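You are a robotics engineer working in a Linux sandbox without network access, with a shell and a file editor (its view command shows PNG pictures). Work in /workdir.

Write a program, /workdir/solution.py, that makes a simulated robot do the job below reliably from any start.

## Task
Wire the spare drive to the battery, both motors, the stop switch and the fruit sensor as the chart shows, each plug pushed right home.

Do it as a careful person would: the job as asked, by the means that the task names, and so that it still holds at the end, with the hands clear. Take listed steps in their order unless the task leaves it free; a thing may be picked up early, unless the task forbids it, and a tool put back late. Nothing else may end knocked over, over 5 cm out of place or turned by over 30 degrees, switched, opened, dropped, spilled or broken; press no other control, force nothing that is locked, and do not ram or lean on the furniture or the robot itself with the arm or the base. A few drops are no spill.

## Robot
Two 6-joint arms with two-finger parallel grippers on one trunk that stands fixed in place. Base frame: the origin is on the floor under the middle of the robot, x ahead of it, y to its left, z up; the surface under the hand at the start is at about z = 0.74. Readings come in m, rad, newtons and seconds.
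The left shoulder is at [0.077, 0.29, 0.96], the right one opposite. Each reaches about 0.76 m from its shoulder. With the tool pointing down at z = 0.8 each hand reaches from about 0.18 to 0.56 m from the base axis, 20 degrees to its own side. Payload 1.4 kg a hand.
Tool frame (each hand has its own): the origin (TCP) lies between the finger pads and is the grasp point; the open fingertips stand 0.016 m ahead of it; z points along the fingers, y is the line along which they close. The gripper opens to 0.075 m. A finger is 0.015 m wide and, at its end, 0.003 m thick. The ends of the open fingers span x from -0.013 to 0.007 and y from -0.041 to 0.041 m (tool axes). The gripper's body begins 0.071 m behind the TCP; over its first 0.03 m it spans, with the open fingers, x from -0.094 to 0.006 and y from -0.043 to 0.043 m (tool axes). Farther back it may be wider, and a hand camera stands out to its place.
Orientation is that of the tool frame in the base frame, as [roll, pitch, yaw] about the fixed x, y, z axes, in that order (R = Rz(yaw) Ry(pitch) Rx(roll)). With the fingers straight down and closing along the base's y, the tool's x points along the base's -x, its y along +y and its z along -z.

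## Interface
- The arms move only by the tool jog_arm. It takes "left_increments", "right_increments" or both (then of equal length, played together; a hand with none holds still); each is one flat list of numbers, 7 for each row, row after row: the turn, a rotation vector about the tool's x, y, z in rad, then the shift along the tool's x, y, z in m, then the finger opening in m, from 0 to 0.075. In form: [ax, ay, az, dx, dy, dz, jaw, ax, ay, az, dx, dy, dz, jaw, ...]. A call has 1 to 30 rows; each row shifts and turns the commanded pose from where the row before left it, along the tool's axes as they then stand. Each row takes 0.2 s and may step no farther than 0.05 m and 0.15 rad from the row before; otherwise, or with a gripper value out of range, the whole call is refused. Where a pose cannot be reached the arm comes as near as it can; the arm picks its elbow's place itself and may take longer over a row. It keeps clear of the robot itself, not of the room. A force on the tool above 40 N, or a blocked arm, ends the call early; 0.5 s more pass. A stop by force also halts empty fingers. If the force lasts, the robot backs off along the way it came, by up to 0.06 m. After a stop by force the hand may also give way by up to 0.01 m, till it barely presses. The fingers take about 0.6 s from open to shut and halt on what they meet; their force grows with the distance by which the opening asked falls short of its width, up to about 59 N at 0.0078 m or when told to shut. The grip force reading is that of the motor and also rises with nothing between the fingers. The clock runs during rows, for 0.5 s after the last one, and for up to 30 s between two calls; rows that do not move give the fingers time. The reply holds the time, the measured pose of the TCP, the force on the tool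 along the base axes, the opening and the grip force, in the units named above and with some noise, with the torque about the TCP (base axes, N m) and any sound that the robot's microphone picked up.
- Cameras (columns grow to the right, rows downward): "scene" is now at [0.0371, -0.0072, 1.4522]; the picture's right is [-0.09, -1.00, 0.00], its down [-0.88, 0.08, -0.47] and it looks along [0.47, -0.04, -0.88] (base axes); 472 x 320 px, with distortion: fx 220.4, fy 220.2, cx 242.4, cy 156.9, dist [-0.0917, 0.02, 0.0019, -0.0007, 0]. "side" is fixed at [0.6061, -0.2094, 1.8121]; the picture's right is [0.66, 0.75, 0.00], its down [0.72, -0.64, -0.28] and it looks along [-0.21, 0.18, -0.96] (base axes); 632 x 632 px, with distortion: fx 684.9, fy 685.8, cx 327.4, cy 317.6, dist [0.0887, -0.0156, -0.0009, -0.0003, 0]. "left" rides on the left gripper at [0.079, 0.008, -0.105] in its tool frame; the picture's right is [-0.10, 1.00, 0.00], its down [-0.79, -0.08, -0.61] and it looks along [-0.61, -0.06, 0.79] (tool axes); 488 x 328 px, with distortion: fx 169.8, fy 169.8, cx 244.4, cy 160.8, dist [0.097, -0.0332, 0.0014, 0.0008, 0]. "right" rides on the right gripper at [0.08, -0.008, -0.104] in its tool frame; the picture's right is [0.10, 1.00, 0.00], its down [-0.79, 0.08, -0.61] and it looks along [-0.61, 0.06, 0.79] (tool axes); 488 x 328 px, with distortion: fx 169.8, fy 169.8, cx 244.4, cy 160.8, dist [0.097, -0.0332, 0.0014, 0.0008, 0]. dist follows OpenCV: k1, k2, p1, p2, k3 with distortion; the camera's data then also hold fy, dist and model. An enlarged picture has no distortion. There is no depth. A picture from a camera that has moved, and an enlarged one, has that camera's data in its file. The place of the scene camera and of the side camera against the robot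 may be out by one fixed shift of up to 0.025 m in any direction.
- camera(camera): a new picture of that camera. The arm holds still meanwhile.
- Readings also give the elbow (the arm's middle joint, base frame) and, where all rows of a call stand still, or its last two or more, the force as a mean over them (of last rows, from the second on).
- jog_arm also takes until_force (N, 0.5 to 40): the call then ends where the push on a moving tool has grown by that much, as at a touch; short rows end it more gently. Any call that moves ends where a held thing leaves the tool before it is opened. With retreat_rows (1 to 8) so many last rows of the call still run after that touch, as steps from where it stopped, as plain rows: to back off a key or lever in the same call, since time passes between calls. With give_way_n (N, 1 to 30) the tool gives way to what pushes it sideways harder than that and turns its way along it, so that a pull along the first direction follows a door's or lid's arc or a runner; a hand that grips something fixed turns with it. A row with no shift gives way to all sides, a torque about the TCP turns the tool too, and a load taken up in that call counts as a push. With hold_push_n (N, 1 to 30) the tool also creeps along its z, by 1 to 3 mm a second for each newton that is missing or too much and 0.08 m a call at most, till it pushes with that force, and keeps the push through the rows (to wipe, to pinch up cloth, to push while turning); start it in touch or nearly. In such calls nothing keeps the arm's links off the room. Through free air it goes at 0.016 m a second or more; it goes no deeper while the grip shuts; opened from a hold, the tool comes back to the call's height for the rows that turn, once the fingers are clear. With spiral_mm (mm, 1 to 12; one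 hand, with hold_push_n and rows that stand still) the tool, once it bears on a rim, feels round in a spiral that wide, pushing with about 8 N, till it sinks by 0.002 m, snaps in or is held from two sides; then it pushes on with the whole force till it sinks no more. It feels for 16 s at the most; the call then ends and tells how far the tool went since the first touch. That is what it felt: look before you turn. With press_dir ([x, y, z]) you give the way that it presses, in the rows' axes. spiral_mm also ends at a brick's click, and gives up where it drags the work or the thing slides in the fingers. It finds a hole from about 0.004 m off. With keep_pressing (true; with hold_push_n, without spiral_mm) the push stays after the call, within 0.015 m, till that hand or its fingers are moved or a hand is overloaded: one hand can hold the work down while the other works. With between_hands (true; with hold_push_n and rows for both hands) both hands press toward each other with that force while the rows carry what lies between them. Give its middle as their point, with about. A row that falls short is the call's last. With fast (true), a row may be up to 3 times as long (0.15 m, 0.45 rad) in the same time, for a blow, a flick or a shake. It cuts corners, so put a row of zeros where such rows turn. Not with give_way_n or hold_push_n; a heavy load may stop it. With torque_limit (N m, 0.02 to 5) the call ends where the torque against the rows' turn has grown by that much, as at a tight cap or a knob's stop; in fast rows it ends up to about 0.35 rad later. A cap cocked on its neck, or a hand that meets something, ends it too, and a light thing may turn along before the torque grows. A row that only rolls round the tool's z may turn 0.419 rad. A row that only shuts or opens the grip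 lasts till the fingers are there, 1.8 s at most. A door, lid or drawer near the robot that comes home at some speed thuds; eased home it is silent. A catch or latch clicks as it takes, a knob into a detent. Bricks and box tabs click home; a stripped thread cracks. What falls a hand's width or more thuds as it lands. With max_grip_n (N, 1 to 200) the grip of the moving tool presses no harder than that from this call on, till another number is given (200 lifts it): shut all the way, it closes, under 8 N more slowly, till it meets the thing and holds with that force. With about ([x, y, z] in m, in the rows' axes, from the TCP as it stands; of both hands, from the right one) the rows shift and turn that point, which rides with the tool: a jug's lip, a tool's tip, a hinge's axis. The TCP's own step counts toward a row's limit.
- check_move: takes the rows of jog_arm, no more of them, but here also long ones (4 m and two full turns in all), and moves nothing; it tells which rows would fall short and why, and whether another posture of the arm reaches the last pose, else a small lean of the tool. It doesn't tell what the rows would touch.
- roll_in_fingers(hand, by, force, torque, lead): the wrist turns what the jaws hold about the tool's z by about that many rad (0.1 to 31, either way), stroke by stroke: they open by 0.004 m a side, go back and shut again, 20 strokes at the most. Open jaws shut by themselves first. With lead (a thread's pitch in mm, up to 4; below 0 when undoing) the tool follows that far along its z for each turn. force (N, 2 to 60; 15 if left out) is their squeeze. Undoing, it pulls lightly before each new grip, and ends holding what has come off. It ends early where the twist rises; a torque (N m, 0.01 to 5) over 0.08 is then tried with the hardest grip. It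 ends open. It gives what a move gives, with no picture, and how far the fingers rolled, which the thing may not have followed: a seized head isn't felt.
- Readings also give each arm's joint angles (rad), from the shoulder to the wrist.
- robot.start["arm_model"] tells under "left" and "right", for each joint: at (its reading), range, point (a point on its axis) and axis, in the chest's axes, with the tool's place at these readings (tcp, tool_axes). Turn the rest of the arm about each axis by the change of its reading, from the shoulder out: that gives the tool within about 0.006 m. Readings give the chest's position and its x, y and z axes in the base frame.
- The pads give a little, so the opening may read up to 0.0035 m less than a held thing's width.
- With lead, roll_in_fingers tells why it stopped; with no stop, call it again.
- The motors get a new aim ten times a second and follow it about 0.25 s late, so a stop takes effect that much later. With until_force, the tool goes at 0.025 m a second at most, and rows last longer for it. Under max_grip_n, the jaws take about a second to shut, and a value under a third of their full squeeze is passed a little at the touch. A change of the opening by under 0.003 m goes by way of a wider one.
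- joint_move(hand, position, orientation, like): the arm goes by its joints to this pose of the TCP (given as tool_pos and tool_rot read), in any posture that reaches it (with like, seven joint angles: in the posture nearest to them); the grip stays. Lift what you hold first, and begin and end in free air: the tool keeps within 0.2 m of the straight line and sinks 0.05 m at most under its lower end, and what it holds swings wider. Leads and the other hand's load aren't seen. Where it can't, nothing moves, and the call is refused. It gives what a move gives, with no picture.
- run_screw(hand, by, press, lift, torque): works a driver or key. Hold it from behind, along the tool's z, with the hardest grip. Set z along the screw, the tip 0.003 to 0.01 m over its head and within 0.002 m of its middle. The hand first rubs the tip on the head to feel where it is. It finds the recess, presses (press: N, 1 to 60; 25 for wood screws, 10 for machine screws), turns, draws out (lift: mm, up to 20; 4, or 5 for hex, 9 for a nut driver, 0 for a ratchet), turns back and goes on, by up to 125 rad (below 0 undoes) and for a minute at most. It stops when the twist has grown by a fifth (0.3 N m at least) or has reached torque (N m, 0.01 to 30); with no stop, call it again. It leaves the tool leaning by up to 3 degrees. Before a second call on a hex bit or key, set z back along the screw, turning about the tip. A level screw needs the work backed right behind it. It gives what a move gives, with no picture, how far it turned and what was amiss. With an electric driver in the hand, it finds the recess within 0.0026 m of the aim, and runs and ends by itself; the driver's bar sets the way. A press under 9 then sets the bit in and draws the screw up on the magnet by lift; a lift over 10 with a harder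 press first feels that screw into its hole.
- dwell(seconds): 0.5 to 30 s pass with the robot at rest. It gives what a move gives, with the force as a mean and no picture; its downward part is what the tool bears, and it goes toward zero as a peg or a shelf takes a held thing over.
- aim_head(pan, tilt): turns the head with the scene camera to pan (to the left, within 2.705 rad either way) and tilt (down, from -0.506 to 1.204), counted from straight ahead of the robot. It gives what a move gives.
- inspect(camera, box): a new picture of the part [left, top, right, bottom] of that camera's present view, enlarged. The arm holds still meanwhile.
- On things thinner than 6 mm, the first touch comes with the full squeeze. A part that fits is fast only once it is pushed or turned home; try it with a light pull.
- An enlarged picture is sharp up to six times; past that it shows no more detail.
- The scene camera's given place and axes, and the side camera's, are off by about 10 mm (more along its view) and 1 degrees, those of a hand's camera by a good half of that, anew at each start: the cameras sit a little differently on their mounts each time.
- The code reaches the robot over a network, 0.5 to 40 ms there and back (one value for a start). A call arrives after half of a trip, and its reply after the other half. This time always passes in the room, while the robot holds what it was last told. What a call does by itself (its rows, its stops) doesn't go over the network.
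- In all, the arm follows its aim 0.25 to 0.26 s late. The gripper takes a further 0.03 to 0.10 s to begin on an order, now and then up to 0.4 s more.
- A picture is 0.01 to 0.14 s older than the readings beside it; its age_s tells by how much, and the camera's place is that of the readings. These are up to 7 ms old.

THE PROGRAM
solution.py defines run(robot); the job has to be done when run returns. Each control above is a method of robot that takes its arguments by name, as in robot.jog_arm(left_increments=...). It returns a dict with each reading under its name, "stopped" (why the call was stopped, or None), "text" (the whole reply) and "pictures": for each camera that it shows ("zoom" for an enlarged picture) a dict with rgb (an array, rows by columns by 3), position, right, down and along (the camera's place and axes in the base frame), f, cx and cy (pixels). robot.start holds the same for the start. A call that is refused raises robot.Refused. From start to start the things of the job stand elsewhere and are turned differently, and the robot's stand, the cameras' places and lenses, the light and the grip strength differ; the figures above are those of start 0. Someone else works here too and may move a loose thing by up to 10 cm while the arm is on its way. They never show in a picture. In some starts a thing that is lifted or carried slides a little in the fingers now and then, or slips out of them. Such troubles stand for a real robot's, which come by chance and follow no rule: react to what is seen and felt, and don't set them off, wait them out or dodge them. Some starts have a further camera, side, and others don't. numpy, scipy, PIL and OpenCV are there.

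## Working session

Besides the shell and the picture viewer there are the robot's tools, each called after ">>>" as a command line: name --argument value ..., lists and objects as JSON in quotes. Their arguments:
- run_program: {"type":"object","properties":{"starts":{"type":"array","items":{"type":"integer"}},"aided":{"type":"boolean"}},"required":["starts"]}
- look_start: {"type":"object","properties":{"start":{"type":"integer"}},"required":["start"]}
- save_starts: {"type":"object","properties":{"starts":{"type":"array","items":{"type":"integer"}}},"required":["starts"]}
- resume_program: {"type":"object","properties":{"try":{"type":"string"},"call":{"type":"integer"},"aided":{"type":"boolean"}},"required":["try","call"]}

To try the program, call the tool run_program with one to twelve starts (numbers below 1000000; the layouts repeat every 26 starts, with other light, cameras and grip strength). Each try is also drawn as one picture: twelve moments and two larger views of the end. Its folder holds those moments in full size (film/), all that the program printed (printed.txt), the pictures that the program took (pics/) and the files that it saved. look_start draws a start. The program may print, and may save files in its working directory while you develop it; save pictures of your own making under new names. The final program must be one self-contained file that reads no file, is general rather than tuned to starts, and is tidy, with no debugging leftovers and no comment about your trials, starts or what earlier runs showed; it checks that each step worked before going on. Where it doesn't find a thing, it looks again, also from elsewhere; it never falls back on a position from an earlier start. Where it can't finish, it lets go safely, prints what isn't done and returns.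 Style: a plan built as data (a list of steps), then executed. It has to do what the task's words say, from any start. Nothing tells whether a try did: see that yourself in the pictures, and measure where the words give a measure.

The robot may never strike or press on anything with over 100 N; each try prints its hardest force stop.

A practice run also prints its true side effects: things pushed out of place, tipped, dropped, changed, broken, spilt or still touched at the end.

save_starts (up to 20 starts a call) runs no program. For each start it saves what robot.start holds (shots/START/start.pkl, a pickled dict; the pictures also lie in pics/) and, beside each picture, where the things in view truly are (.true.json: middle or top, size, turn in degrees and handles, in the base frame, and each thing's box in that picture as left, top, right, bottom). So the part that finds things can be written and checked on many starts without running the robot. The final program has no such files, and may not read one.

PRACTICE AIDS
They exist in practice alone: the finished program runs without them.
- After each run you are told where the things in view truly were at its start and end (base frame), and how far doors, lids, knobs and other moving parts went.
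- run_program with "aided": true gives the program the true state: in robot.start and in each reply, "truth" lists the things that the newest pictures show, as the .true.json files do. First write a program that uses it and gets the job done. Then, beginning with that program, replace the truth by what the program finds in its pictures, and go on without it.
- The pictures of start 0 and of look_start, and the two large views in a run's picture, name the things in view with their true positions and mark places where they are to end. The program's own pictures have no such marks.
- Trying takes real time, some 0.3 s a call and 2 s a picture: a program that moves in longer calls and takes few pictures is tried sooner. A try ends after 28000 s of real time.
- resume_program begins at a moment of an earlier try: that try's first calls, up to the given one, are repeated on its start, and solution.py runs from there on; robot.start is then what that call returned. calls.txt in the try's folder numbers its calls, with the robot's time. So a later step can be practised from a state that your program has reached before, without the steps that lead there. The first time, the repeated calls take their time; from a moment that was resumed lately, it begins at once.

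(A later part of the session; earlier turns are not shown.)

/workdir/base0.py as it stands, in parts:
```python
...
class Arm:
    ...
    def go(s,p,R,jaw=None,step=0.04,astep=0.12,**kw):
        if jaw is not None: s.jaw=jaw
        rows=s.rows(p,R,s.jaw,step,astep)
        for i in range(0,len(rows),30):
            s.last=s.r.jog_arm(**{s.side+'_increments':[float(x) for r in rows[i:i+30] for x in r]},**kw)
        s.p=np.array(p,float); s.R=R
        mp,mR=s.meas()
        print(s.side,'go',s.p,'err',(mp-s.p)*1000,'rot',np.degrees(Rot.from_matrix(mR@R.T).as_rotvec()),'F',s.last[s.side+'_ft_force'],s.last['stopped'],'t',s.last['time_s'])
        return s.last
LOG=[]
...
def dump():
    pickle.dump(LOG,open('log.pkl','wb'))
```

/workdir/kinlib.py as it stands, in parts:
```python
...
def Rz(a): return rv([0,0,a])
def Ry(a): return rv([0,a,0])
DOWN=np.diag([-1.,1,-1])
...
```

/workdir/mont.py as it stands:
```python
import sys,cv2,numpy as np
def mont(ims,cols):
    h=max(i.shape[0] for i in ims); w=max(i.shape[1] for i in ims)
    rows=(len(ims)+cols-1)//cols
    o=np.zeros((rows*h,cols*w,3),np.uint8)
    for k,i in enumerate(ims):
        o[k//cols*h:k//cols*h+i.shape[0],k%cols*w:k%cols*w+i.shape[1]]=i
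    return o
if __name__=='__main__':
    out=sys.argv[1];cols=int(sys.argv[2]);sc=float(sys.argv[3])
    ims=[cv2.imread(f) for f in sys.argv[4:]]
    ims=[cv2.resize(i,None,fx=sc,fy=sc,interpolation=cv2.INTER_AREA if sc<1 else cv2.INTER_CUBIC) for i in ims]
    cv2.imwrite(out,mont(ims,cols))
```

```bash
cd /workdir; for R in $(ls -d runs/*|tail -3); do cut -c1-150 $R/printed.txt | sed 's/cmd \[ *\([-0-9.]*\).*\] meas/\1/'; done
```

```text
left go [0.38 0.25 0.88] err [-17.   -1.2 -10.3] rot [0.1886 5.3794 0.8617] F [2.7, -0.8, -0.7] None t 1.8
0. [ 10.  19. -12.  15.   2.   8.] [2.8, -1.7, 0.5] 2.5
5. [ 8. 19. -5. 14.  2.  8.] [1.9, -1.7, 0.2] 3.2
10. [10. 19. -4. 14.  2.  8.] [1.3, -0.3, 1.1] 3.9
15. [13. 19.  3. 14.  5.  8.] [1.0, 0.6, 0.8] 4.7
20. [13. 19.  5. 14.  7. 10.] [1.1, 1.5, 1.4] 5.4
30. [22. 21. 12. 14. 16. 15.] [0.2, 0.8, 1.8] 6.1
40. [31. 31. 26. 17. 26. 24.] [0.4, 0.7, 0.9] 6.8
50. [38. 42. 31. 33. 33. 34.] [-0.8, 0.6, 1.7] 7.5
60. [50. 45. 45. 43. 44. 48.] [-0.7, 0.7, 1.0] 8.2
70. [62. 59. 52. 57. 56. 60.] [0.3, 0.9, 1.4] 9.0
80. [75. 70. 64. 64. 70. 73.] [0.8, 0.3, 1.7] 9.7
80. [75. 70. 66. 64. 73. 76.] [-0.3, 1.6, 1.4] 10.4
70. [69. 70. 66. 64. 72. 74.] [0.6, -0.8, -0.1] 11.1
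60. [68. 70. 66. 64. 70. 69.] [-0.7, -1.1, -0.4] 11.8
50. [59. 68. 66. 64. 59. 59.] [-0.2, -0.2, -1.9] 12.6
40. [50. 63. 54. 57. 52. 48.] [0.5, -0.4, -1.4] 13.3
30. [41. 52. 42. 50. 42. 38.] [-0.3, -1.5, -1.6] 14.0
20. [27. 42. 33. 38. 31. 27.] [0.0, -1.0, -1.9] 14.7
10. [13. 37. 19. 31. 17. 15.] [0.5, 0.0, -2.3] 15.4
0. [ 3. 19. 17. 17.  7.  3.] [-0.4, -0.9, -1.3] 16.2
-10. [-7.  7.  9.  7. -3. -6.] [-0.7, -0.3, -0.9] 16.9
-20. [-13.   0.  -5.  -2. -12. -16.] [0.3, -1.1, -2.5] 17.6
-30. [-23. -11. -12. -11. -19. -25.] [-0.3, -0.5, -0.7] 18.3
-40. [-32. -21. -23. -18. -28. -36.] [0.0, -0.3, -1.6] 19.0
-42. [-34. -21. -25. -27. -30. -37.] [0.0, -0.6, -1.4] 19.8
-44. [-37. -26. -25. -32. -35. -41.] [0.6, -0.2, -1.7] 20.5
-46. [-39. -26. -32. -34. -38. -43.] [-0.2, -0.3, -0.9] 21.2
-48. [-41. -28. -33. -34. -38. -43.] [0.8, -0.4, -1.2] 21.9
60. [52. 52. 49. 42. 38. 36.] [0.0, 0.6, 0.5] 23.0
60. [54. 52. 50. 45. 49. 52.] [0.6, 0.6, 0.3] 23.8
-60. [-46. -47. -42. -35. -33. -41.] [0.4, -0.2, -1.6] 24.9
-60. [-46. -47. -42. -42. -45. -50.] [-0.3, -0.2, -1.9] 25.6
0. [ -7. -14. -11. -21. -17. -18.] [0.2, -0.2, -0.2] 26.5
[ -6. -14.  -9. -16.  -9. -11.]
[ -6. -12.  -9. -16.  -9. -11.]
[ -4. -12.  -7. -16.  -9.  -9.]
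left go [0.38 0.25 0.88] err [-14.2  -0.3  -7.7] rot [0.3182 4.9805 1.3558] F [2.5, -0.8, -0.5] None t 1.8
0. [  4.  18. -20.  23.   5.  10.] [2.8, -1.0, 0.7] 2.5
5. [  4.  18. -13.  19.   5.  10.] [1.2, -1.9, -0.5] 3.2
10. [ 7. 18. -4. 19.  7. 12.] [2.2, -1.0, -0.1] 4.0
15. [14. 18.  1. 19.  9. 12.] [1.0, 0.2, 1.1] 4.7
20. [14. 18. 10. 19. 10. 12.] [2.2, 0.0, 1.9] 5.4
30. [23. 18. 18. 19. 17. 17.] [1.8, 0.2, 1.3] 6.2
40. [32. 22. 25. 30. 28. 26.] [0.4, 0.9, 1.4] 6.9
50. [42. 32. 34. 42. 35. 34.] [0.4, 0.4, 1.7] 7.6
60. [49. 37. 51. 49. 44. 46.] [0.4, 0.9, 1.5] 8.3
70. [63. 50. 62. 59. 54. 52.] [0.2, 0.7, 1.7] 9.1
80. [74. 62. 65. 70. 68. 67.] [0.6, 0.1, 0.9] 9.8
80. [74. 64. 67. 70. 70. 69.] [0.8, 1.2, 1.3] 10.5
70. [68. 62. 65. 70. 70. 67.] [-0.7, -0.6, -0.3] 11.5
60. [67. 62. 65. 70. 70. 67.] [-0.7, -0.3, -1.1] 12.2
50. [54. 62. 65. 68. 63. 62.] [0.3, -0.7, -1.7] 12.9
40. [44. 53. 60. 61. 54. 53.] [0.0, -1.1, -1.9] 13.7
30. [33. 43. 50. 56. 42. 38.] [0.4, -1.3, -2.0] 14.4
20. [25. 37. 39. 40. 31. 32.] [-0.6, 0.5, -1.1] 15.1
10. [21. 23. 38. 24. 26. 22.] [-0.4, -1.0, -1.5] 15.9
0. [ 7. 11. 25. 17. 12. 13.] [-0.6, -1.1, -2.2] 16.6
-10. [-3.  1. 17.  9.  5.  6.] [-0.6, -1.5, -0.9] 17.3
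-20. [-12. -12.   6.   2.  -5.  -6.] [-0.1, 0.0, -0.7] 18.1
-30. [-21. -20.  -6.  -5. -14. -13.] [-0.8, -0.5, -2.2] 18.8
-40. [-31. -24. -18. -21. -24. -29.] [-0.6, -0.9, -2.2] 19.7
-42. [-35. -26. -27. -25. -28. -29.] [-0.1, -0.1, -2.2] 20.4
-44. [-36. -29. -27. -25. -31. -29.] [-0.7, -1.0, -1.8] 21.2
-46. [-38. -31. -27. -25. -33. -32.] [0.9, -1.6, -1.2] 21.9
-48. [-40. -36. -27. -28. -35. -32.] [-0.1, -0.8, -1.1] 22.6
60. [53. 43. 51. 51. 38. 38.] [0.2, 0.8, -0.5] 23.8
60. [54. 43. 51. 54. 49. 52.] [0.6, 0.3, 1.9] 24.5
-60. [-52. -36. -46. -44. -35. -41.] [-0.4, 0.2, -1.7] 25.6
-60. [-54. -38. -46. -47. -49. -51.] [-1.4, 0.3, -1.6] 26.4
0. [-12. -10.  -4. -21. -19. -22.] [-0.7, 0.8, 0.9] 27.4
[-12.  -8.  -4. -16. -14. -16.]
[-12.  -8.  -4. -16. -14. -16.]
[-12.  -8.  -4. -16. -14. -15.]
left go [0.38 0.25 0.88] err [-16.9   1.7  -6.8] rot [0.4106 5.2108 1.4736] F [2.4, -0.4, -0.8] None t 1.7
0. [  4.  10. -16.  26.   9.  10.] [3.3, -0.4, 0.6] 2.4
5. [ 5.  9. -7. 21.  9. 10.] [1.3, -1.0, 0.8] 3.1
10. [ 7.  9. -4. 19.  9. 12.] [0.2, 0.1, 0.8] 3.9
15. [ 9. 10. -2. 19. 10. 12.] [0.9, 0.7, 0.9] 4.6
20. [ 9. 10.  9. 19. 10. 13.] [0.8, 0.4, 1.6] 5.3
30. [21. 17. 19. 21. 19. 19.] [-0.2, 1.1, 2.2] 6.1
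40. [28. 26. 28. 22. 24. 26.] [0.6, 0.9, 1.8] 6.8
50. [42. 38. 38. 31. 37. 34.] [0.4, 0.3, 1.1] 7.5
60. [51. 40. 50. 42. 45. 48.] [0.3, 1.0, 1.1] 8.2
70. [61. 52. 57. 55. 56. 57.] [0.8, 0.2, 1.9] 8.9
80. [72. 63. 66. 66. 68. 64.] [0.1, 0.8, 1.6] 9.6
80. [74. 63. 70. 69. 70. 67.] [-0.3, 0.9, 1.2] 10.3
70. [72. 63. 70. 71. 70. 69.] [-2.9, 1.7, 0.1] 11.0
60. [67. 63. 70. 71. 68. 67.] [-1.9, 0.2, -1.6] 11.7
50. [58. 61. 70. 68. 63. 60.] [-0.6, -0.7, -1.0] 12.4
40. [44. 59. 56. 59. 49. 48.] [-0.4, -0.8, -1.5] 13.1
30. [35. 49. 49. 50. 38. 41.] [0.2, -1.0, -2.6] 13.8
20. [25. 35. 38. 40. 28. 31.] [-1.1, -1.1, -1.9] 14.6
10. [16. 24. 35. 26. 24. 24.] [-0.9, -1.3, -2.4] 15.3
0. [ 4. 16. 17. 21.  9. 13.] [-1.1, -1.8, -1.6] 16.2
-10. [-3.  7.  7. 15.  3.  3.] [-0.3, -0.3, -2.2] 16.9
-20. [-10.  -7.   3.   1.  -7.  -8.] [-1.3, -0.2, -1.7] 17.6
-30. [-22. -14. -11.  -6. -17. -16.] [0.5, -0.9, -1.9] 18.4
-40. [-36. -26. -16. -20. -28. -27.] [-0.9, 0.0, -2.5] 19.1
-42. [-36. -26. -28. -23. -31. -29.] [-0.5, -1.2, -2.7] 19.8
-44. [-36. -26. -28. -25. -30. -30.] [0.2, -0.2, -1.7] 20.5
-46. [-38. -28. -28. -30. -33. -30.] [-0.1, -1.3, -1.2] 21.2
-48. [-42. -30. -30. -30. -38. -34.] [-1.7, -1.3, -1.5] 21.9
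60. [56. 51. 50. 43. 42. 45.] [0.2, 0.9, 0.8] 23.0
60. [60. 51. 52. 45. 51. 57.] [0.0, 0.4, 1.2] 23.7
-60. [-47. -44. -42. -39. -31. -37.] [0.0, -1.4, -0.7] 24.8
-60. [-49. -44. -44. -44. -45. -44.] [-1.1, -0.3, -1.3] 25.5
0. [ -8. -12.  -9. -27. -17. -20.] [-0.4, 0.6, 0.5] 26.4
[ -7. -11.  -5. -20. -10. -11.]
[ -7. -11.  -5. -20. -10. -11.]
[ -7.  -9.  -4. -20. -10. -11.]
```

```bash
cd /workdir; sed -i "s/^        print(s.side,'go'/        if VERB: print(s.side,'go'/; s/^LOG=\[\]/LOG=[];VERB=False/" base0.py; cat >> base0.py <<'E'
def T(yaw,tilt): return Rz(np.radians(yaw))@Ry(-np.radians(tilt))@DOWN
def shot(robot,A,cam,box=None,name=''):
    r=robot.camera(camera=cam) if box is None else robot.inspect(camera=cam,box=[float(b) for b in box])
    pic=list(r['pictures'].values())[0]
    LOG.append(dict(name=name,cam=cam,box=box,pic=pic,truth=r.get('truth'),state={k:v for k,v in A.last.items() if k not in('pictures','text','arm_model')}))
    return pic
def camR(p): return np.array([p['right'],p['down'],p['along']]).T
def onz(p,uv,z):
    K=np.array([[p['f'],0,p['cx']],[0,p.get('fy',p['f']),p['cy']],[0,0,1]])
    n=cv2.undistortPoints(np.array(uv,float).reshape(-1,1,2),K,np.array(p.get('dist',np.zeros(5)),float))[:,0]
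    d=np.c_[n,np.ones(len(n))]@camR(p).T
    return p['position']+d*((z-p['position'][2])/d[:,2:])
def proj(p,P):
    K=np.array([[p['f'],0,p['cx']],[0,p.get('fy',p['f']),p['cy']],[0,0,1]])
    c=(np.atleast_2d(P)-p['position'])@camR(p)
    return cv2.projectPoints(c,np.zeros(3),np.zeros(3),K,np.array(p.get('dist',np.zeros(5)),float))[0][:,0]
def boxof(p,P):
    uv=proj(p,np.array(P,float)); h,w=p['rgb'].shape[:2]
    return [max(0,uv[:,0].min()),max(0,uv[:,1].min()),min(w,uv[:,0].max()),min(h,uv[:,1].max())]
E
cat > exp4.py <<'E'
def run(robot):
    L=Arm(robot,'left');R=Arm(robot,'right')
    LOG.append(dict(name='start',start={k:v for k,v in robot.start.items() if k!='pictures'}))
    L.go([0.15,0.55,1.0],T(20,0))
    R.go([0.15,-0.55,1.0],T(-20,0))
    robot.aim_head(pan=0.0,tilt=1.05)
    w=shot(robot,R,'scene',name='wide')
    z=shot(robot,R,'scene',boxof(w,[[0.45,0.3,0.8],[0.45,-0.3,0.8],[0.68,0,0.82]]),name='mid')
    c=z['rgb'].astype(float)+8
    m=((c[...,1]/c[...,0]>1.5)&(c[...,2]/c[...,0]>1.25)&(c[...,1]>c[...,2])&(c[...,1]>60)).astype(np.uint8)
    m=cv2.morphologyEx(m,cv2.MORPH_CLOSE,np.ones((7,15)))
    n,lab,st,_=cv2.connectedComponentsWithStats(m);k=1+np.argmax(st[1:,4])
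    P=onz(z,np.argwhere(lab==k)[:,::-1],0.818)[:,:2]
    ctr=P.mean(0);yaw=-np.arctan(np.polyfit(P[:,1],P[:,0],1)[0])
    O=np.r_[ctr,0.74]-Rz(yaw)@[0.016,0,0]
    print(O,np.degrees(yaw),np.ptp(P[:,1]))
    LOG.append(dict(name='bench',O=O,yaw=yaw))
    B=lambda p:O+Rz(yaw)@np.array(p,float)
    for y in (0.27,0,-0.29):
        shot(robot,R,'scene',boxof(w,[B([0,y-0.17,0]),B([0,y+0.17,0]),B([0.06,y,0.13]),B([-0.04,y,0])]),name='row')
    for y in (0.38,0,-0.38):
        shot(robot,R,'scene',boxof(w,[B([-0.3,y-0.22,0]),B([-0.3,y+0.22,0]),B([0.0,y,0.05])]),name='leads')
    for A,ys in ((L,(0.32,0.2,0.08)),(R,(-0.385,-0.2,-0.05))):
        for y in ys:
            A.go(B([-0.10,y,0.09]),T(np.degrees(yaw),35))
            A.go(B([-0.07,y,0.055]),T(np.degrees(yaw),35))
            A.last=robot.dwell(seconds=0.5)
            shot(robot,A,A.side,name='hand')
            shot(robot,A,A.side,[124,90,364,251],name='handz')
        s=1 if A is L else -1
        A.go([0.25,0.45*s,0.95],T(20*s,0))
    dump()
E
cat base0.py kinlib.py exp4.py > solution.py
```

```text
(no output)
```

>>> run_program --starts '[0,3,5,12,14,17]'

```text
start 0: the program ran to its end; ended at 34 s after 43 calls; force stops 0; side effects: none; picture: runs/006_start0/film.png
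truly, at the start (base frame, m): red lead middle [0.282, 0.125, 0.743]; red plug middle [0.293, 0.357, 0.748], turned 135.0 degrees; red plug middle [0.271, -0.108, 0.748], turned 51.0 degrees; blue lead middle [0.432, -0.202, 0.743]; blue plug middle [0.451, 0.03, 0.748], turned 39.0 degrees; blue plug middle [0.414, -0.434, 0.748], turned 119.0 degrees; yellow lead middle [0.285, -0.085, 0.743]; yellow plug middle [0.304, 0.147, 0.748], turned 105.0 degrees; yellow plug middle [0.266, -0.317, 0.748], turned 143.0 degrees; white lead middle [0.363, -0.215, 0.743]; white plug middle [0.366, 0.018, 0.748], turned 82.0 degrees; white plug middle [0.36, -0.448, 0.748], turned 51.0 degrees; green lead middle [0.422, 0.232, 0.743]; green plug middle [0.439, 0.465, 0.748], turned 60.0 degrees; green plug middle [0.404, 0.0, 0.748], turned 64.0 degrees
truly, at the end (base frame, m): red lead middle [0.282, 0.125, 0.743]; red plug middle [0.293, 0.357, 0.748], turned 135.0 degrees; red plug middle [0.271, -0.108, 0.748], turned 51.0 degrees; blue lead middle [0.432, -0.202, 0.743]; blue plug middle [0.451, 0.03, 0.748], turned 39.0 degrees; blue plug middle [0.414, -0.434, 0.748], turned 119.0 degrees; yellow lead middle [0.285, -0.085, 0.743]; yellow plug middle [0.304, 0.147, 0.748], turned 105.0 degrees; yellow plug middle [0.266, -0.317, 0.748], turned 143.0 degrees; white lead middle [0.363, -0.215, 0.743]; white plug middle [0.366, 0.018, 0.748], turned 82.0 degrees; white plug middle [0.36, -0.448, 0.748], turned 51.0 degrees; green lead middle [0.422, 0.232, 0.743]; green plug middle [0.439, 0.465, 0.748], turned 60.0 degrees; green plug middle [0.404, 0.0, 0.748], turned 64.0 degrees
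[0.4826 0.0194 0.74  ] -0.3198200877897917 0.2480795723073731

start 3: the program ran to its end; ended at 34 s after 43 calls; force stops 0; side effects: none; picture: runs/006_start3/film.png
truly, at the start (base frame, m): red lead middle [0.402, 0.097, 0.743]; red plug middle [0.459, 0.323, 0.748], turned 145.0 degrees; red plug middle [0.339, -0.127, 0.748], turned 97.0 degrees; blue lead middle [0.451, -0.298, 0.743]; blue plug middle [0.452, -0.066, 0.748], turned 43.0 degrees; blue plug middle [0.451, -0.531, 0.748], turned 124.0 degrees; yellow lead middle [0.316, -0.228, 0.743]; yellow plug middle [0.326, 0.005, 0.748], turned 106.0 degrees; yellow plug middle [0.307, -0.46, 0.748], turned 142.0 degrees; white lead middle [0.415, -0.232, 0.743]; white plug middle [0.424, 0.001, 0.748], turned 94.0 degrees; white plug middle [0.407, -0.465, 0.748], turned 87.0 degrees; green lead middle [0.401, 0.033, 0.744]; green plug middle [0.393, 0.266, 0.748], turned 41.0 degrees; green plug middle [0.402, -0.2, 0.748], turned 120.0 degrees; wiring chart middle [0.697, -0.206, 0.873], turned -94.0 degrees
truly, at the end (base frame, m): red lead middle [0.402, 0.097, 0.743]; red plug middle [0.459, 0.323, 0.748], turned 145.0 degrees; red plug middle [0.339, -0.127, 0.748], turned 97.0 degrees; blue lead middle [0.451, -0.298, 0.743]; blue plug middle [0.452, -0.066, 0.748], turned 43.0 degrees; blue plug middle [0.451, -0.531, 0.748], turned 124.0 degrees; yellow lead middle [0.316, -0.228, 0.743]; yellow plug middle [0.326, 0.005, 0.748], turned 106.0 degrees; yellow plug middle [0.307, -0.46, 0.748], turned 142.0 degrees; white lead middle [0.415, -0.232, 0.743]; white plug middle [0.424, 0.001, 0.748], turned 94.0 degrees; white plug middle [0.407, -0.465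, 0.748], turned 87.0 degrees; green lead middle [0.401, 0.033, 0.744]; green plug middle [0.393, 0.266, 0.748], turned 41.0 degrees; green plug middle [0.402, -0.2, 0.748], turned 120.0 degrees
[ 0.501  -0.1158  0.74  ] 0.1550420326195816 0.24391546335582132

start 5: the program ran to its end; ended at 36 s after 43 calls; force stops 0; side effects: none; picture: runs/006_start5/film.png
truly, at the start (base frame, m): red lead middle [0.348, 0.158, 0.743]; red plug middle [0.363, 0.39, 0.748], turned 134.0 degrees; red plug middle [0.332, -0.074, 0.748], turned 50.0 degrees; blue lead middle [0.496, -0.166, 0.743]; blue plug middle [0.485, 0.066, 0.748], turned 46.0 degrees; blue plug middle [0.507, -0.399, 0.748], turned 127.0 degrees; yellow lead middle [0.354, -0.166, 0.743]; yellow plug middle [0.369, 0.067, 0.748], turned 106.0 degrees; yellow plug middle [0.34, -0.398, 0.748], turned 144.0 degrees; white lead middle [0.429, -0.198, 0.743]; white plug middle [0.428, 0.035, 0.748], turned 82.0 degrees; white plug middle [0.428, -0.43, 0.748], turned 51.0 degrees; green lead middle [0.515, 0.208, 0.743]; green plug middle [0.534, 0.438, 0.748], turned 49.0 degrees; green plug middle [0.509, -0.025, 0.748], turned 62.0 degrees
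truly, at the end (base frame, m): red lead middle [0.348, 0.158, 0.743]; red plug middle [0.363, 0.39, 0.748], turned 134.0 degrees; red plug middle [0.332, -0.074, 0.748], turned 50.0 degrees; blue lead middle [0.496, -0.166, 0.743]; blue plug middle [0.485, 0.066, 0.748], turned 46.0 degrees; blue plug middle [0.507, -0.399, 0.748], turned 127.0 degrees; yellow lead middle [0.354, -0.166, 0.743]; yellow plug middle [0.369, 0.067, 0.748], turned 106.0 degrees; yellow plug middle [0.34, -0.398, 0.748], turned 144.0 degrees; white lead middle [0.429, -0.198, 0.743]; white plug middle [0.428, 0.035, 0.748], turned 82.0 degrees; white plug middle [0.428, -0.43, 0.748], turned 51.0 degrees; green lead middle [0.515, 0.208, 0.743]; green plug middle [0.534, 0.438, 0.748], turned 49.0 degrees; green plug middle [0.509, -0.025, 0.748], turned 62.0 degrees
[0.546 0.009 0.74 ] 0.9782050052224235 0.24788824401747128

start 12: the program ran to its end; ended at 36 s after 43 calls; force stops 0; side effects: none; picture: runs/006_start12/film.png
truly, at the start (base frame, m): red lead middle [0.498, 0.103, 0.743]; red plug middle [0.431, 0.321, 0.748], turned 147.0 degrees; red plug middle [0.504, -0.126, 0.748], turned -43.0 degrees; blue lead middle [0.481, -0.115, 0.743]; blue plug middle [0.469, 0.117, 0.748], turned 96.0 degrees; blue plug middle [0.484, -0.348, 0.748], turned 100.0 degrees; yellow lead middle [0.355, -0.22, 0.743]; yellow plug middle [0.332, 0.012, 0.748], turned 115.0 degrees; yellow plug middle [0.377, -0.452, 0.748], turned 153.0 degrees; white lead middle [0.413, -0.165, 0.743]; white plug middle [0.414, 0.068, 0.748], turned 82.0 degrees; white plug middle [0.411, -0.398, 0.748], turned 51.0 degrees; green lead middle [0.51, 0.204, 0.744];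 green plug middle [0.485, 0.429, 0.748], turned -125.0 degrees; green plug middle [0.52, -0.023, 0.748], turned 86.0 degrees
truly, at the end (base frame, m): red lead middle [0.498, 0.103, 0.743]; red plug middle [0.431, 0.321, 0.748], turned 147.0 degrees; red plug middle [0.504, -0.126, 0.748], turned -43.0 degrees; blue lead middle [0.481, -0.115, 0.743]; blue plug middle [0.469, 0.117, 0.748], turned 96.0 degrees; blue plug middle [0.484, -0.348, 0.748], turned 100.0 degrees; yellow lead middle [0.355, -0.22, 0.743]; yellow plug middle [0.332, 0.012, 0.748], turned 115.0 degrees; yellow plug middle [0.377, -0.452, 0.748], turned 153.0 degrees; white lead middle [0.413, -0.165, 0.743]; white plug middle [0.414, 0.068, 0.748], turned 82.0 degrees; white plug middle [0.411, -0.398, 0.748], turned 51.0 degrees; green lead middle [0.51, 0.204, 0.744]; green plug middle [0.485, 0.429, 0.748], turned -125.0 degrees; green plug middle [0.52, -0.023, 0.748], turned 86.0 degrees
[ 0.5682 -0.0118  0.74  ] -0.4147559977401737 0.2505668481428626

start 14: the program ran to its end; ended at 35 s after 43 calls; force stops 0; side effects: none; picture: runs/006_start14/film.png
truly, at the start (base frame, m): red lead middle [0.322, 0.192, 0.743]; red plug middle [0.309, 0.424, 0.748], turned 141.0 degrees; red plug middle [0.335, -0.041, 0.748], turned 57.0 degrees; blue lead middle [0.441, 0.055, 0.744]; blue plug middle [0.371, 0.275, 0.748], turned -149.0 degrees; blue plug middle [0.524, -0.16, 0.748], turned 29.0 degrees; yellow lead middle [0.455, -0.195, 0.744]; yellow plug middle [0.413, 0.033, 0.748], turned -119.0 degrees; yellow plug middle [0.516, -0.42, 0.748], turned 107.0 degrees; white lead middle [0.436, -0.066, 0.743]; white plug middle [0.473, 0.164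, 0.748], turned -78.0 degrees; white plug middle [0.403, -0.294, 0.748], turned -95.0 degrees; green lead middle [0.401, 0.178, 0.744]; green plug middle [0.415, 0.41, 0.748], turned -168.0 degrees; green plug middle [0.389, -0.053, 0.748], turned 27.0 degrees
truly, at the end (base frame, m): red lead middle [0.322, 0.192, 0.743]; red plug middle [0.309, 0.424, 0.748], turned 141.0 degrees; red plug middle [0.335, -0.041, 0.748], turned 57.0 degrees; blue lead middle [0.441, 0.055, 0.744]; blue plug middle [0.371, 0.275, 0.748], turned -149.0 degrees; blue plug middle [0.524, -0.16, 0.748], turned 29.0 degrees; yellow lead middle [0.455, -0.195, 0.744]; yellow plug middle [0.413, 0.033, 0.748], turned -119.0 degrees; yellow plug middle [0.516, -0.42, 0.748], turned 107.0 degrees; white lead middle [0.436, -0.066, 0.743]; white plug middle [0.473, 0.164, 0.748], turned -78.0 degrees; white plug middle [0.403, -0.294, 0.748], turned -95.0 degrees; green lead middle [0.401, 0.178, 0.744]; green plug middle [0.415, 0.41, 0.748], turned -168.0 degrees; green plug middle [0.389, -0.053, 0.748], turned 27.0 degrees
[0.5425 0.1268 0.74  ] -0.13456679153491613 0.24905643382919998

start 17: the program ran to its end; ended at 36 s after 43 calls; force stops 0; side effects: none; picture: runs/006_start17/film.png
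truly, at the start (base frame, m): red lead middle [0.352, 0.196, 0.744]; red plug middle [0.312, 0.424, 0.748], turned -166.0 degrees; red plug middle [0.413, -0.029, 0.748], turned -54.0 degrees; blue lead middle [0.499, -0.137, 0.743]; blue plug middle [0.491, 0.095, 0.748], turned 45.0 degrees; blue plug middle [0.508, -0.37, 0.748], turned 126.0 degrees; yellow lead middle [0.467, -0.032, 0.743]; yellow plug middle [0.47, 0.201, 0.748], turned 109.0 degrees; yellow plug middle [0.463, -0.265, 0.748], turned 146.0 degrees; white lead middle [0.378, -0.028, 0.743]; white plug middle [0.382, 0.205, 0.748], turned 71.0 degrees; white plug middle [0.386, -0.261, 0.748], turned 93.0 degrees; green lead middle [0.368, 0.226, 0.744]; green plug middle [0.418, 0.452, 0.748], turned -148.0 degrees; green plug middle [0.324, -0.001, 0.748], turned 59.0 degrees
truly, at the end (base frame, m): red lead middle [0.352, 0.196, 0.744]; red plug middle [0.312, 0.424, 0.748], turned -166.0 degrees; red plug middle [0.413, -0.029, 0.748], turned -54.0 degrees; blue lead middle [0.499, -0.137, 0.743]; blue plug middle [0.491, 0.095, 0.748], turned 45.0 degrees; blue plug middle [0.508, -0.37, 0.748], turned 126.0 degrees; yellow lead middle [0.467, -0.032, 0.743]; yellow plug middle [0.47, 0.201, 0.748], turned 107.0 degrees; yellow plug middle [0.463, -0.265, 0.748], turned 144.0 degrees; white lead middle [0.378, -0.028, 0.743]; white plug middle [0.382, 0.205, 0.748], turned 71.0 degrees; white plug middle [0.386, -0.261, 0.748], turned 93.0 degrees; green lead middle [0.368, 0.226, 0.744]; green plug middle [0.418, 0.452, 0.748], turned -148.0 degrees; green plug middle [0.324, -0.001, 0.748], turned 59.0 degrees
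[0.5516 0.1808 0.74  ] 0.2405927992851699 0.13636090901815776
```

```bash
cd /workdir; cat > ld.py <<'E'
import pickle,glob,cv2,numpy as np
from mont import mont
def load(n,s): return pickle.load(open(f'runs/{n:03d}_start{s}/log.pkl','rb'))
def starts(n): return sorted(int(d.split('start')[1]) for d in glob.glob(f'runs/{n:03d}_start*'))
def save(ims,cols,out='v/a.png',sc=1):
    ims=[np.ascontiguousarray(i[...,::-1]) if i.ndim==3 else cv2.cvtColor(i,cv2.COLOR_GRAY2BGR) for i in ims]
    if sc!=1: ims=[cv2.resize(i,None,fx=sc,fy=sc,interpolation=cv2.INTER_AREA if sc<1 else cv2.INTER_CUBIC) for i in ims]
    cv2.imwrite(out,mont(ims,cols))
E
python3 -c "
from ld import *
save([e['pic']['rgb'] for s in starts(6) for e in load(6,s) if e['name'] in('row','wide')],4,sc=0.85)
"
```

```text
(no output)
```

View /workdir/v/a.png

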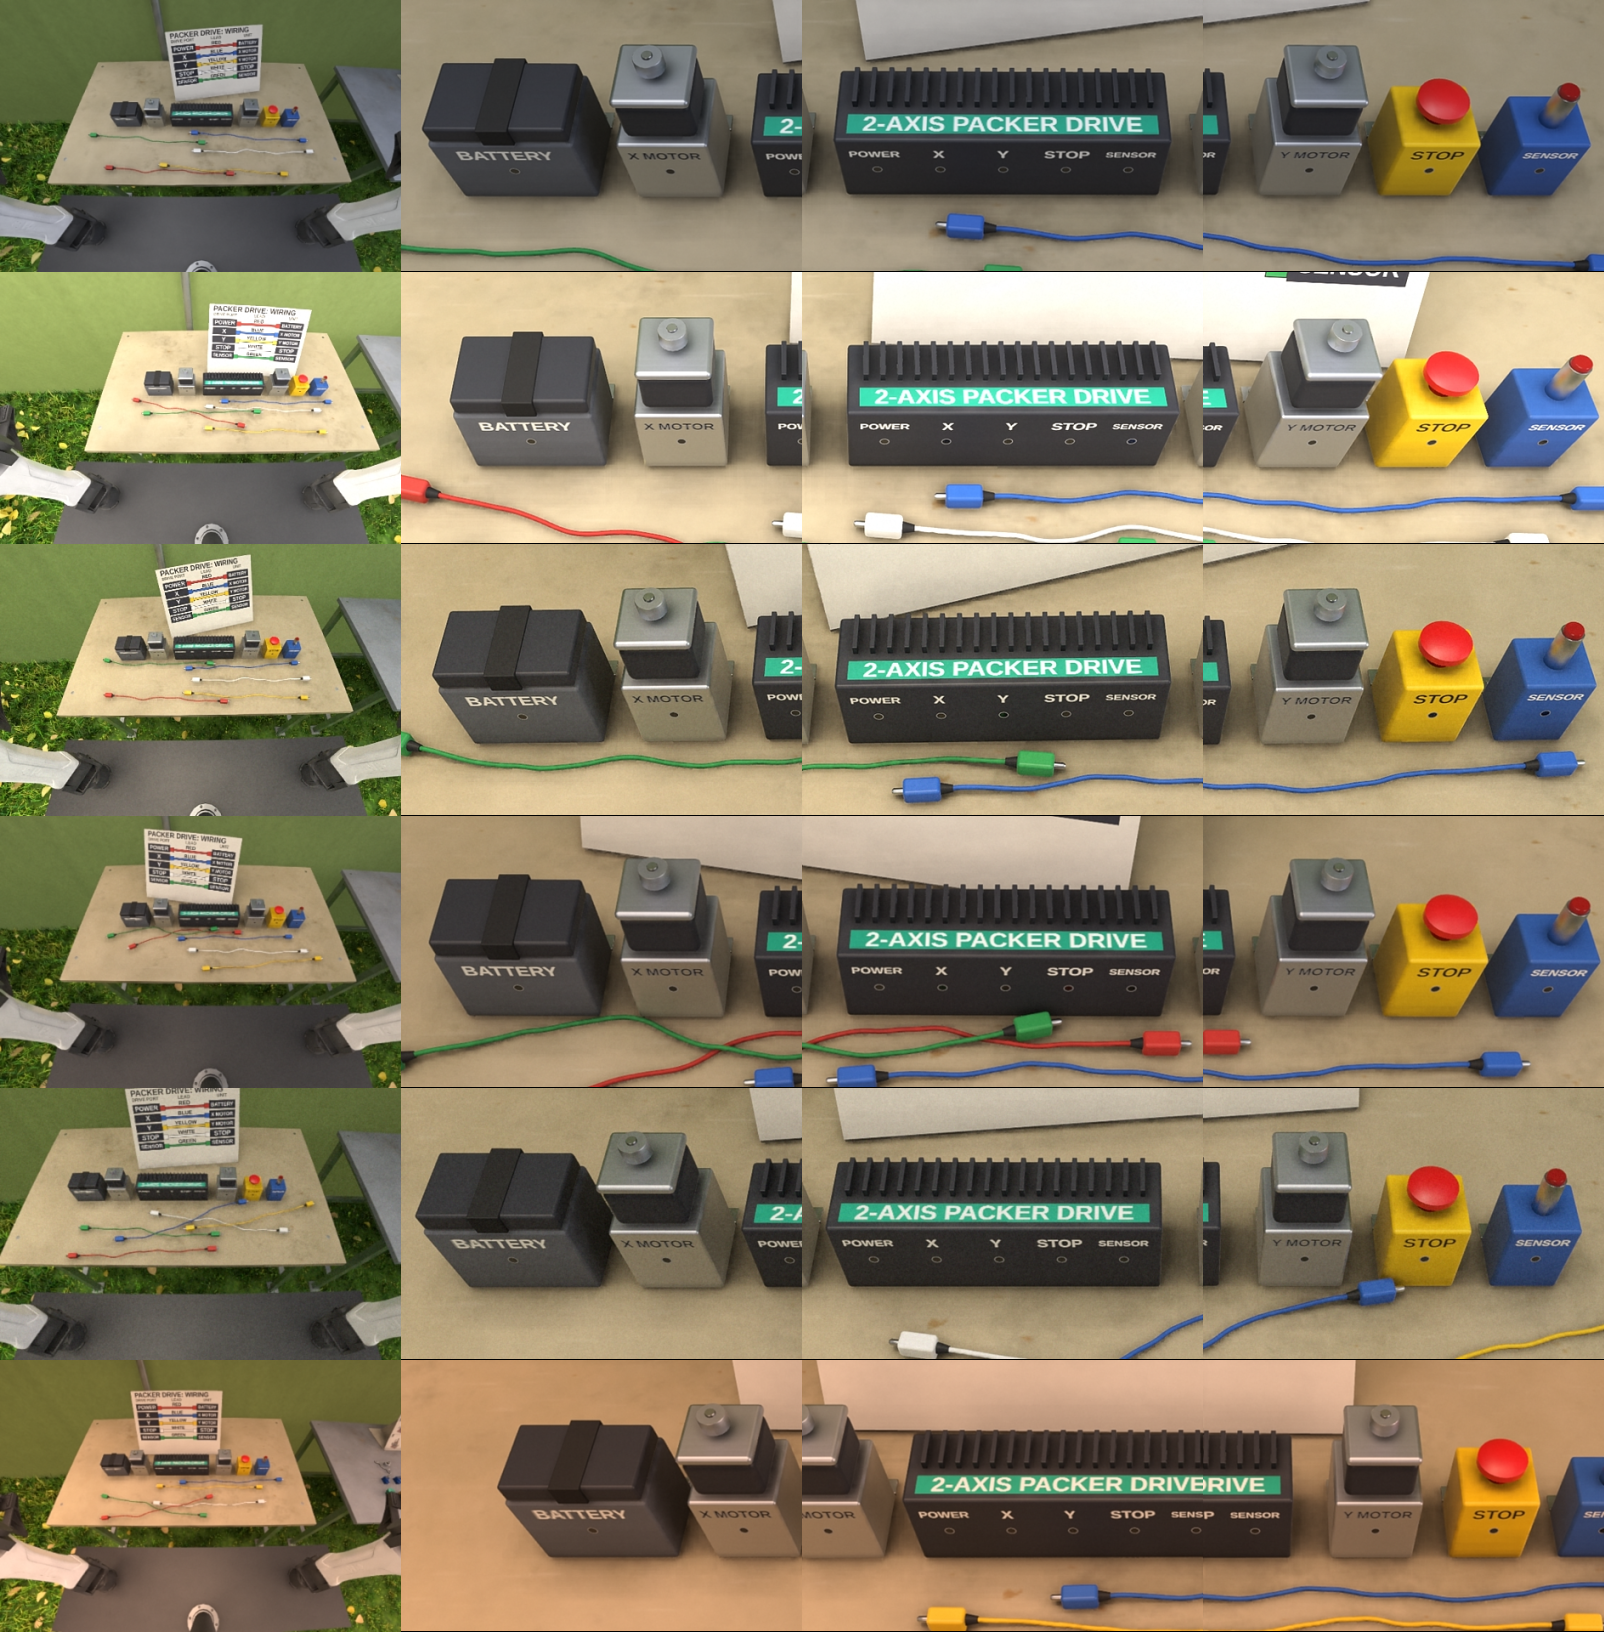

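```bash
cd /workdir; python3 -c "
from ld import *
save([e['pic']['rgb'] for s in (3,14) for e in load(6,s) if e['name'] in('hand',)],3,sc=1)
"
```

```text
(no output)
```

View /workdir/v/a.png

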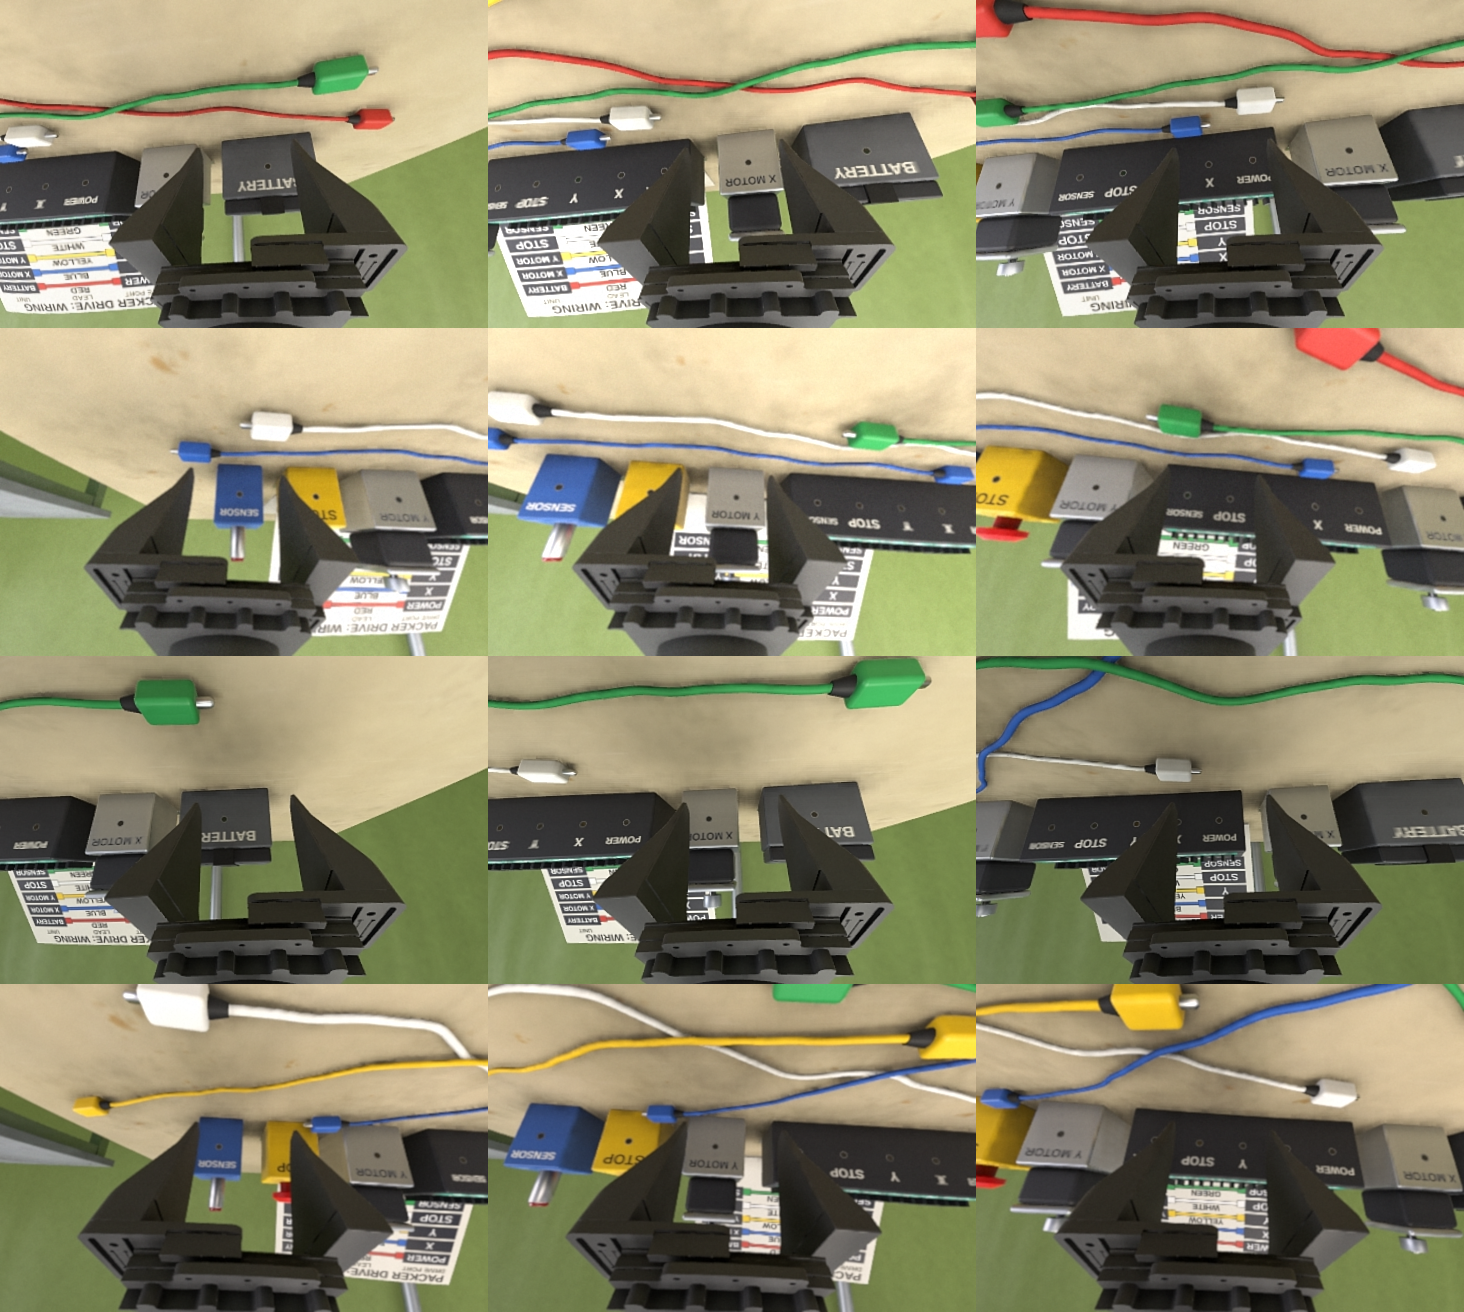

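```bash
cd /workdir; cat > exp5.py <<'E'
def run(robot):
    L=Arm(robot,'left');R=Arm(robot,'right')
    LOG.append(dict(name='start',start={k:v for k,v in robot.start.items() if k!='pictures'}))
    R.go([0.30,-0.25,0.95],T(45,20))
    L.go([0.33,0.12,0.86],T(0,0),jaw=0.016)
    R.go([0.36,-0.08,0.97],T(90,35))
    R.last=robot.dwell(seconds=0.5)
    shot(robot,R,'right',[84,0,404,215],name='side')
    L.go([0.33,0.12,0.86],T(-90,0),jaw=0.016)
    R.last=robot.dwell(seconds=0.5)
    shot(robot,R,'right',[84,0,404,215],name='front')
    L.go([0.33,0.12,0.86],T(-90,0),jaw=0.04)
    R.last=robot.dwell(seconds=0.5)
    shot(robot,R,'right',[84,0,404,215],name='front')
    R.go([0.30,-0.25,0.95],T(0,0))
    L.go([0.33,0.25,0.85],T(0,0))
    for j in (0.075,0.04,0.016,0.0):
        L.go(L.p,L.R,jaw=j); L.last=robot.dwell(seconds=1); print(L.last['left_grip_width'],L.last['left_grip_force'])
        shot(robot,L,'left',[164,110,324,217],name='tips')
    print(shot(robot,L,'left',[0,0,488,328],name='full')['f'])
    print(shot(robot,L,'left',[224,130,264,157],name='full')['f'])
    dump()
E
cat base0.py kinlib.py exp5.py > solution.py
```

```text
(no output)
```

>>> run_program --starts '[0]'

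```text
start 0: the program ran to its end; ended at 29 s after 27 calls; force stops 0; side effects: none; picture: runs/007_start0/film.png
truly, at the start (base frame, m): red lead middle [0.282, 0.125, 0.743]; red plug middle [0.293, 0.357, 0.748], turned 135.0 degrees; red plug middle [0.271, -0.108, 0.748], turned 51.0 degrees; blue lead middle [0.432, -0.202, 0.743]; blue plug middle [0.451, 0.03, 0.748], turned 39.0 degrees; blue plug middle [0.414, -0.434, 0.748], turned 119.0 degrees; yellow lead middle [0.285, -0.085, 0.743]; yellow plug middle [0.304, 0.147, 0.748], turned 105.0 degrees; yellow plug middle [0.266, -0.317, 0.748], turned 143.0 degrees; white lead middle [0.363, -0.215, 0.743]; white plug middle [0.366, 0.018, 0.748], turned 82.0 degrees; white plug middle [0.36, -0.448, 0.748], turned 51.0 degrees; green lead middle [0.422, 0.232, 0.743]; green plug middle [0.439, 0.465, 0.748], turned 60.0 degrees; green plug middle [0.404, 0.0, 0.748], turned 64.0 degrees
truly, at the end (base frame, m): red lead middle [0.282, 0.125, 0.743]; red plug middle [0.293, 0.357, 0.748], turned 135.0 degrees; red plug middle [0.271, -0.108, 0.748], turned 51.0 degrees; blue lead middle [0.432, -0.202, 0.743]; blue plug middle [0.451, 0.03, 0.748], turned 39.0 degrees; blue plug middle [0.414, -0.434, 0.748], turned 119.0 degrees; yellow lead middle [0.285, -0.085, 0.743]; yellow plug middle [0.304, 0.147, 0.748], turned 105.0 degrees; yellow plug middle [0.266, -0.317, 0.748], turned 143.0 degrees; white lead middle [0.363, -0.215, 0.743]; white plug middle [0.366, 0.018, 0.748], turned 82.0 degrees; white plug middle [0.36, -0.448, 0.748], turned 51.0 degrees; green lead middle [0.422, 0.232, 0.743]; green plug middle [0.439, 0.465, 0.748], turned 60.0 degrees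; green plug middle [0.404, 0.0, 0.748], turned 64.0 degrees
0.075 0.1
0.04 0.1
0.016 0.0
0.0 45.3
162.6
2063.1
```

```bash
cd /workdir; python3 -c "
from ld import *
save([e['pic']['rgb'] for e in load(7,0) if 'pic' in e],3,sc=1.25)
"
```

```text
(no output)
```

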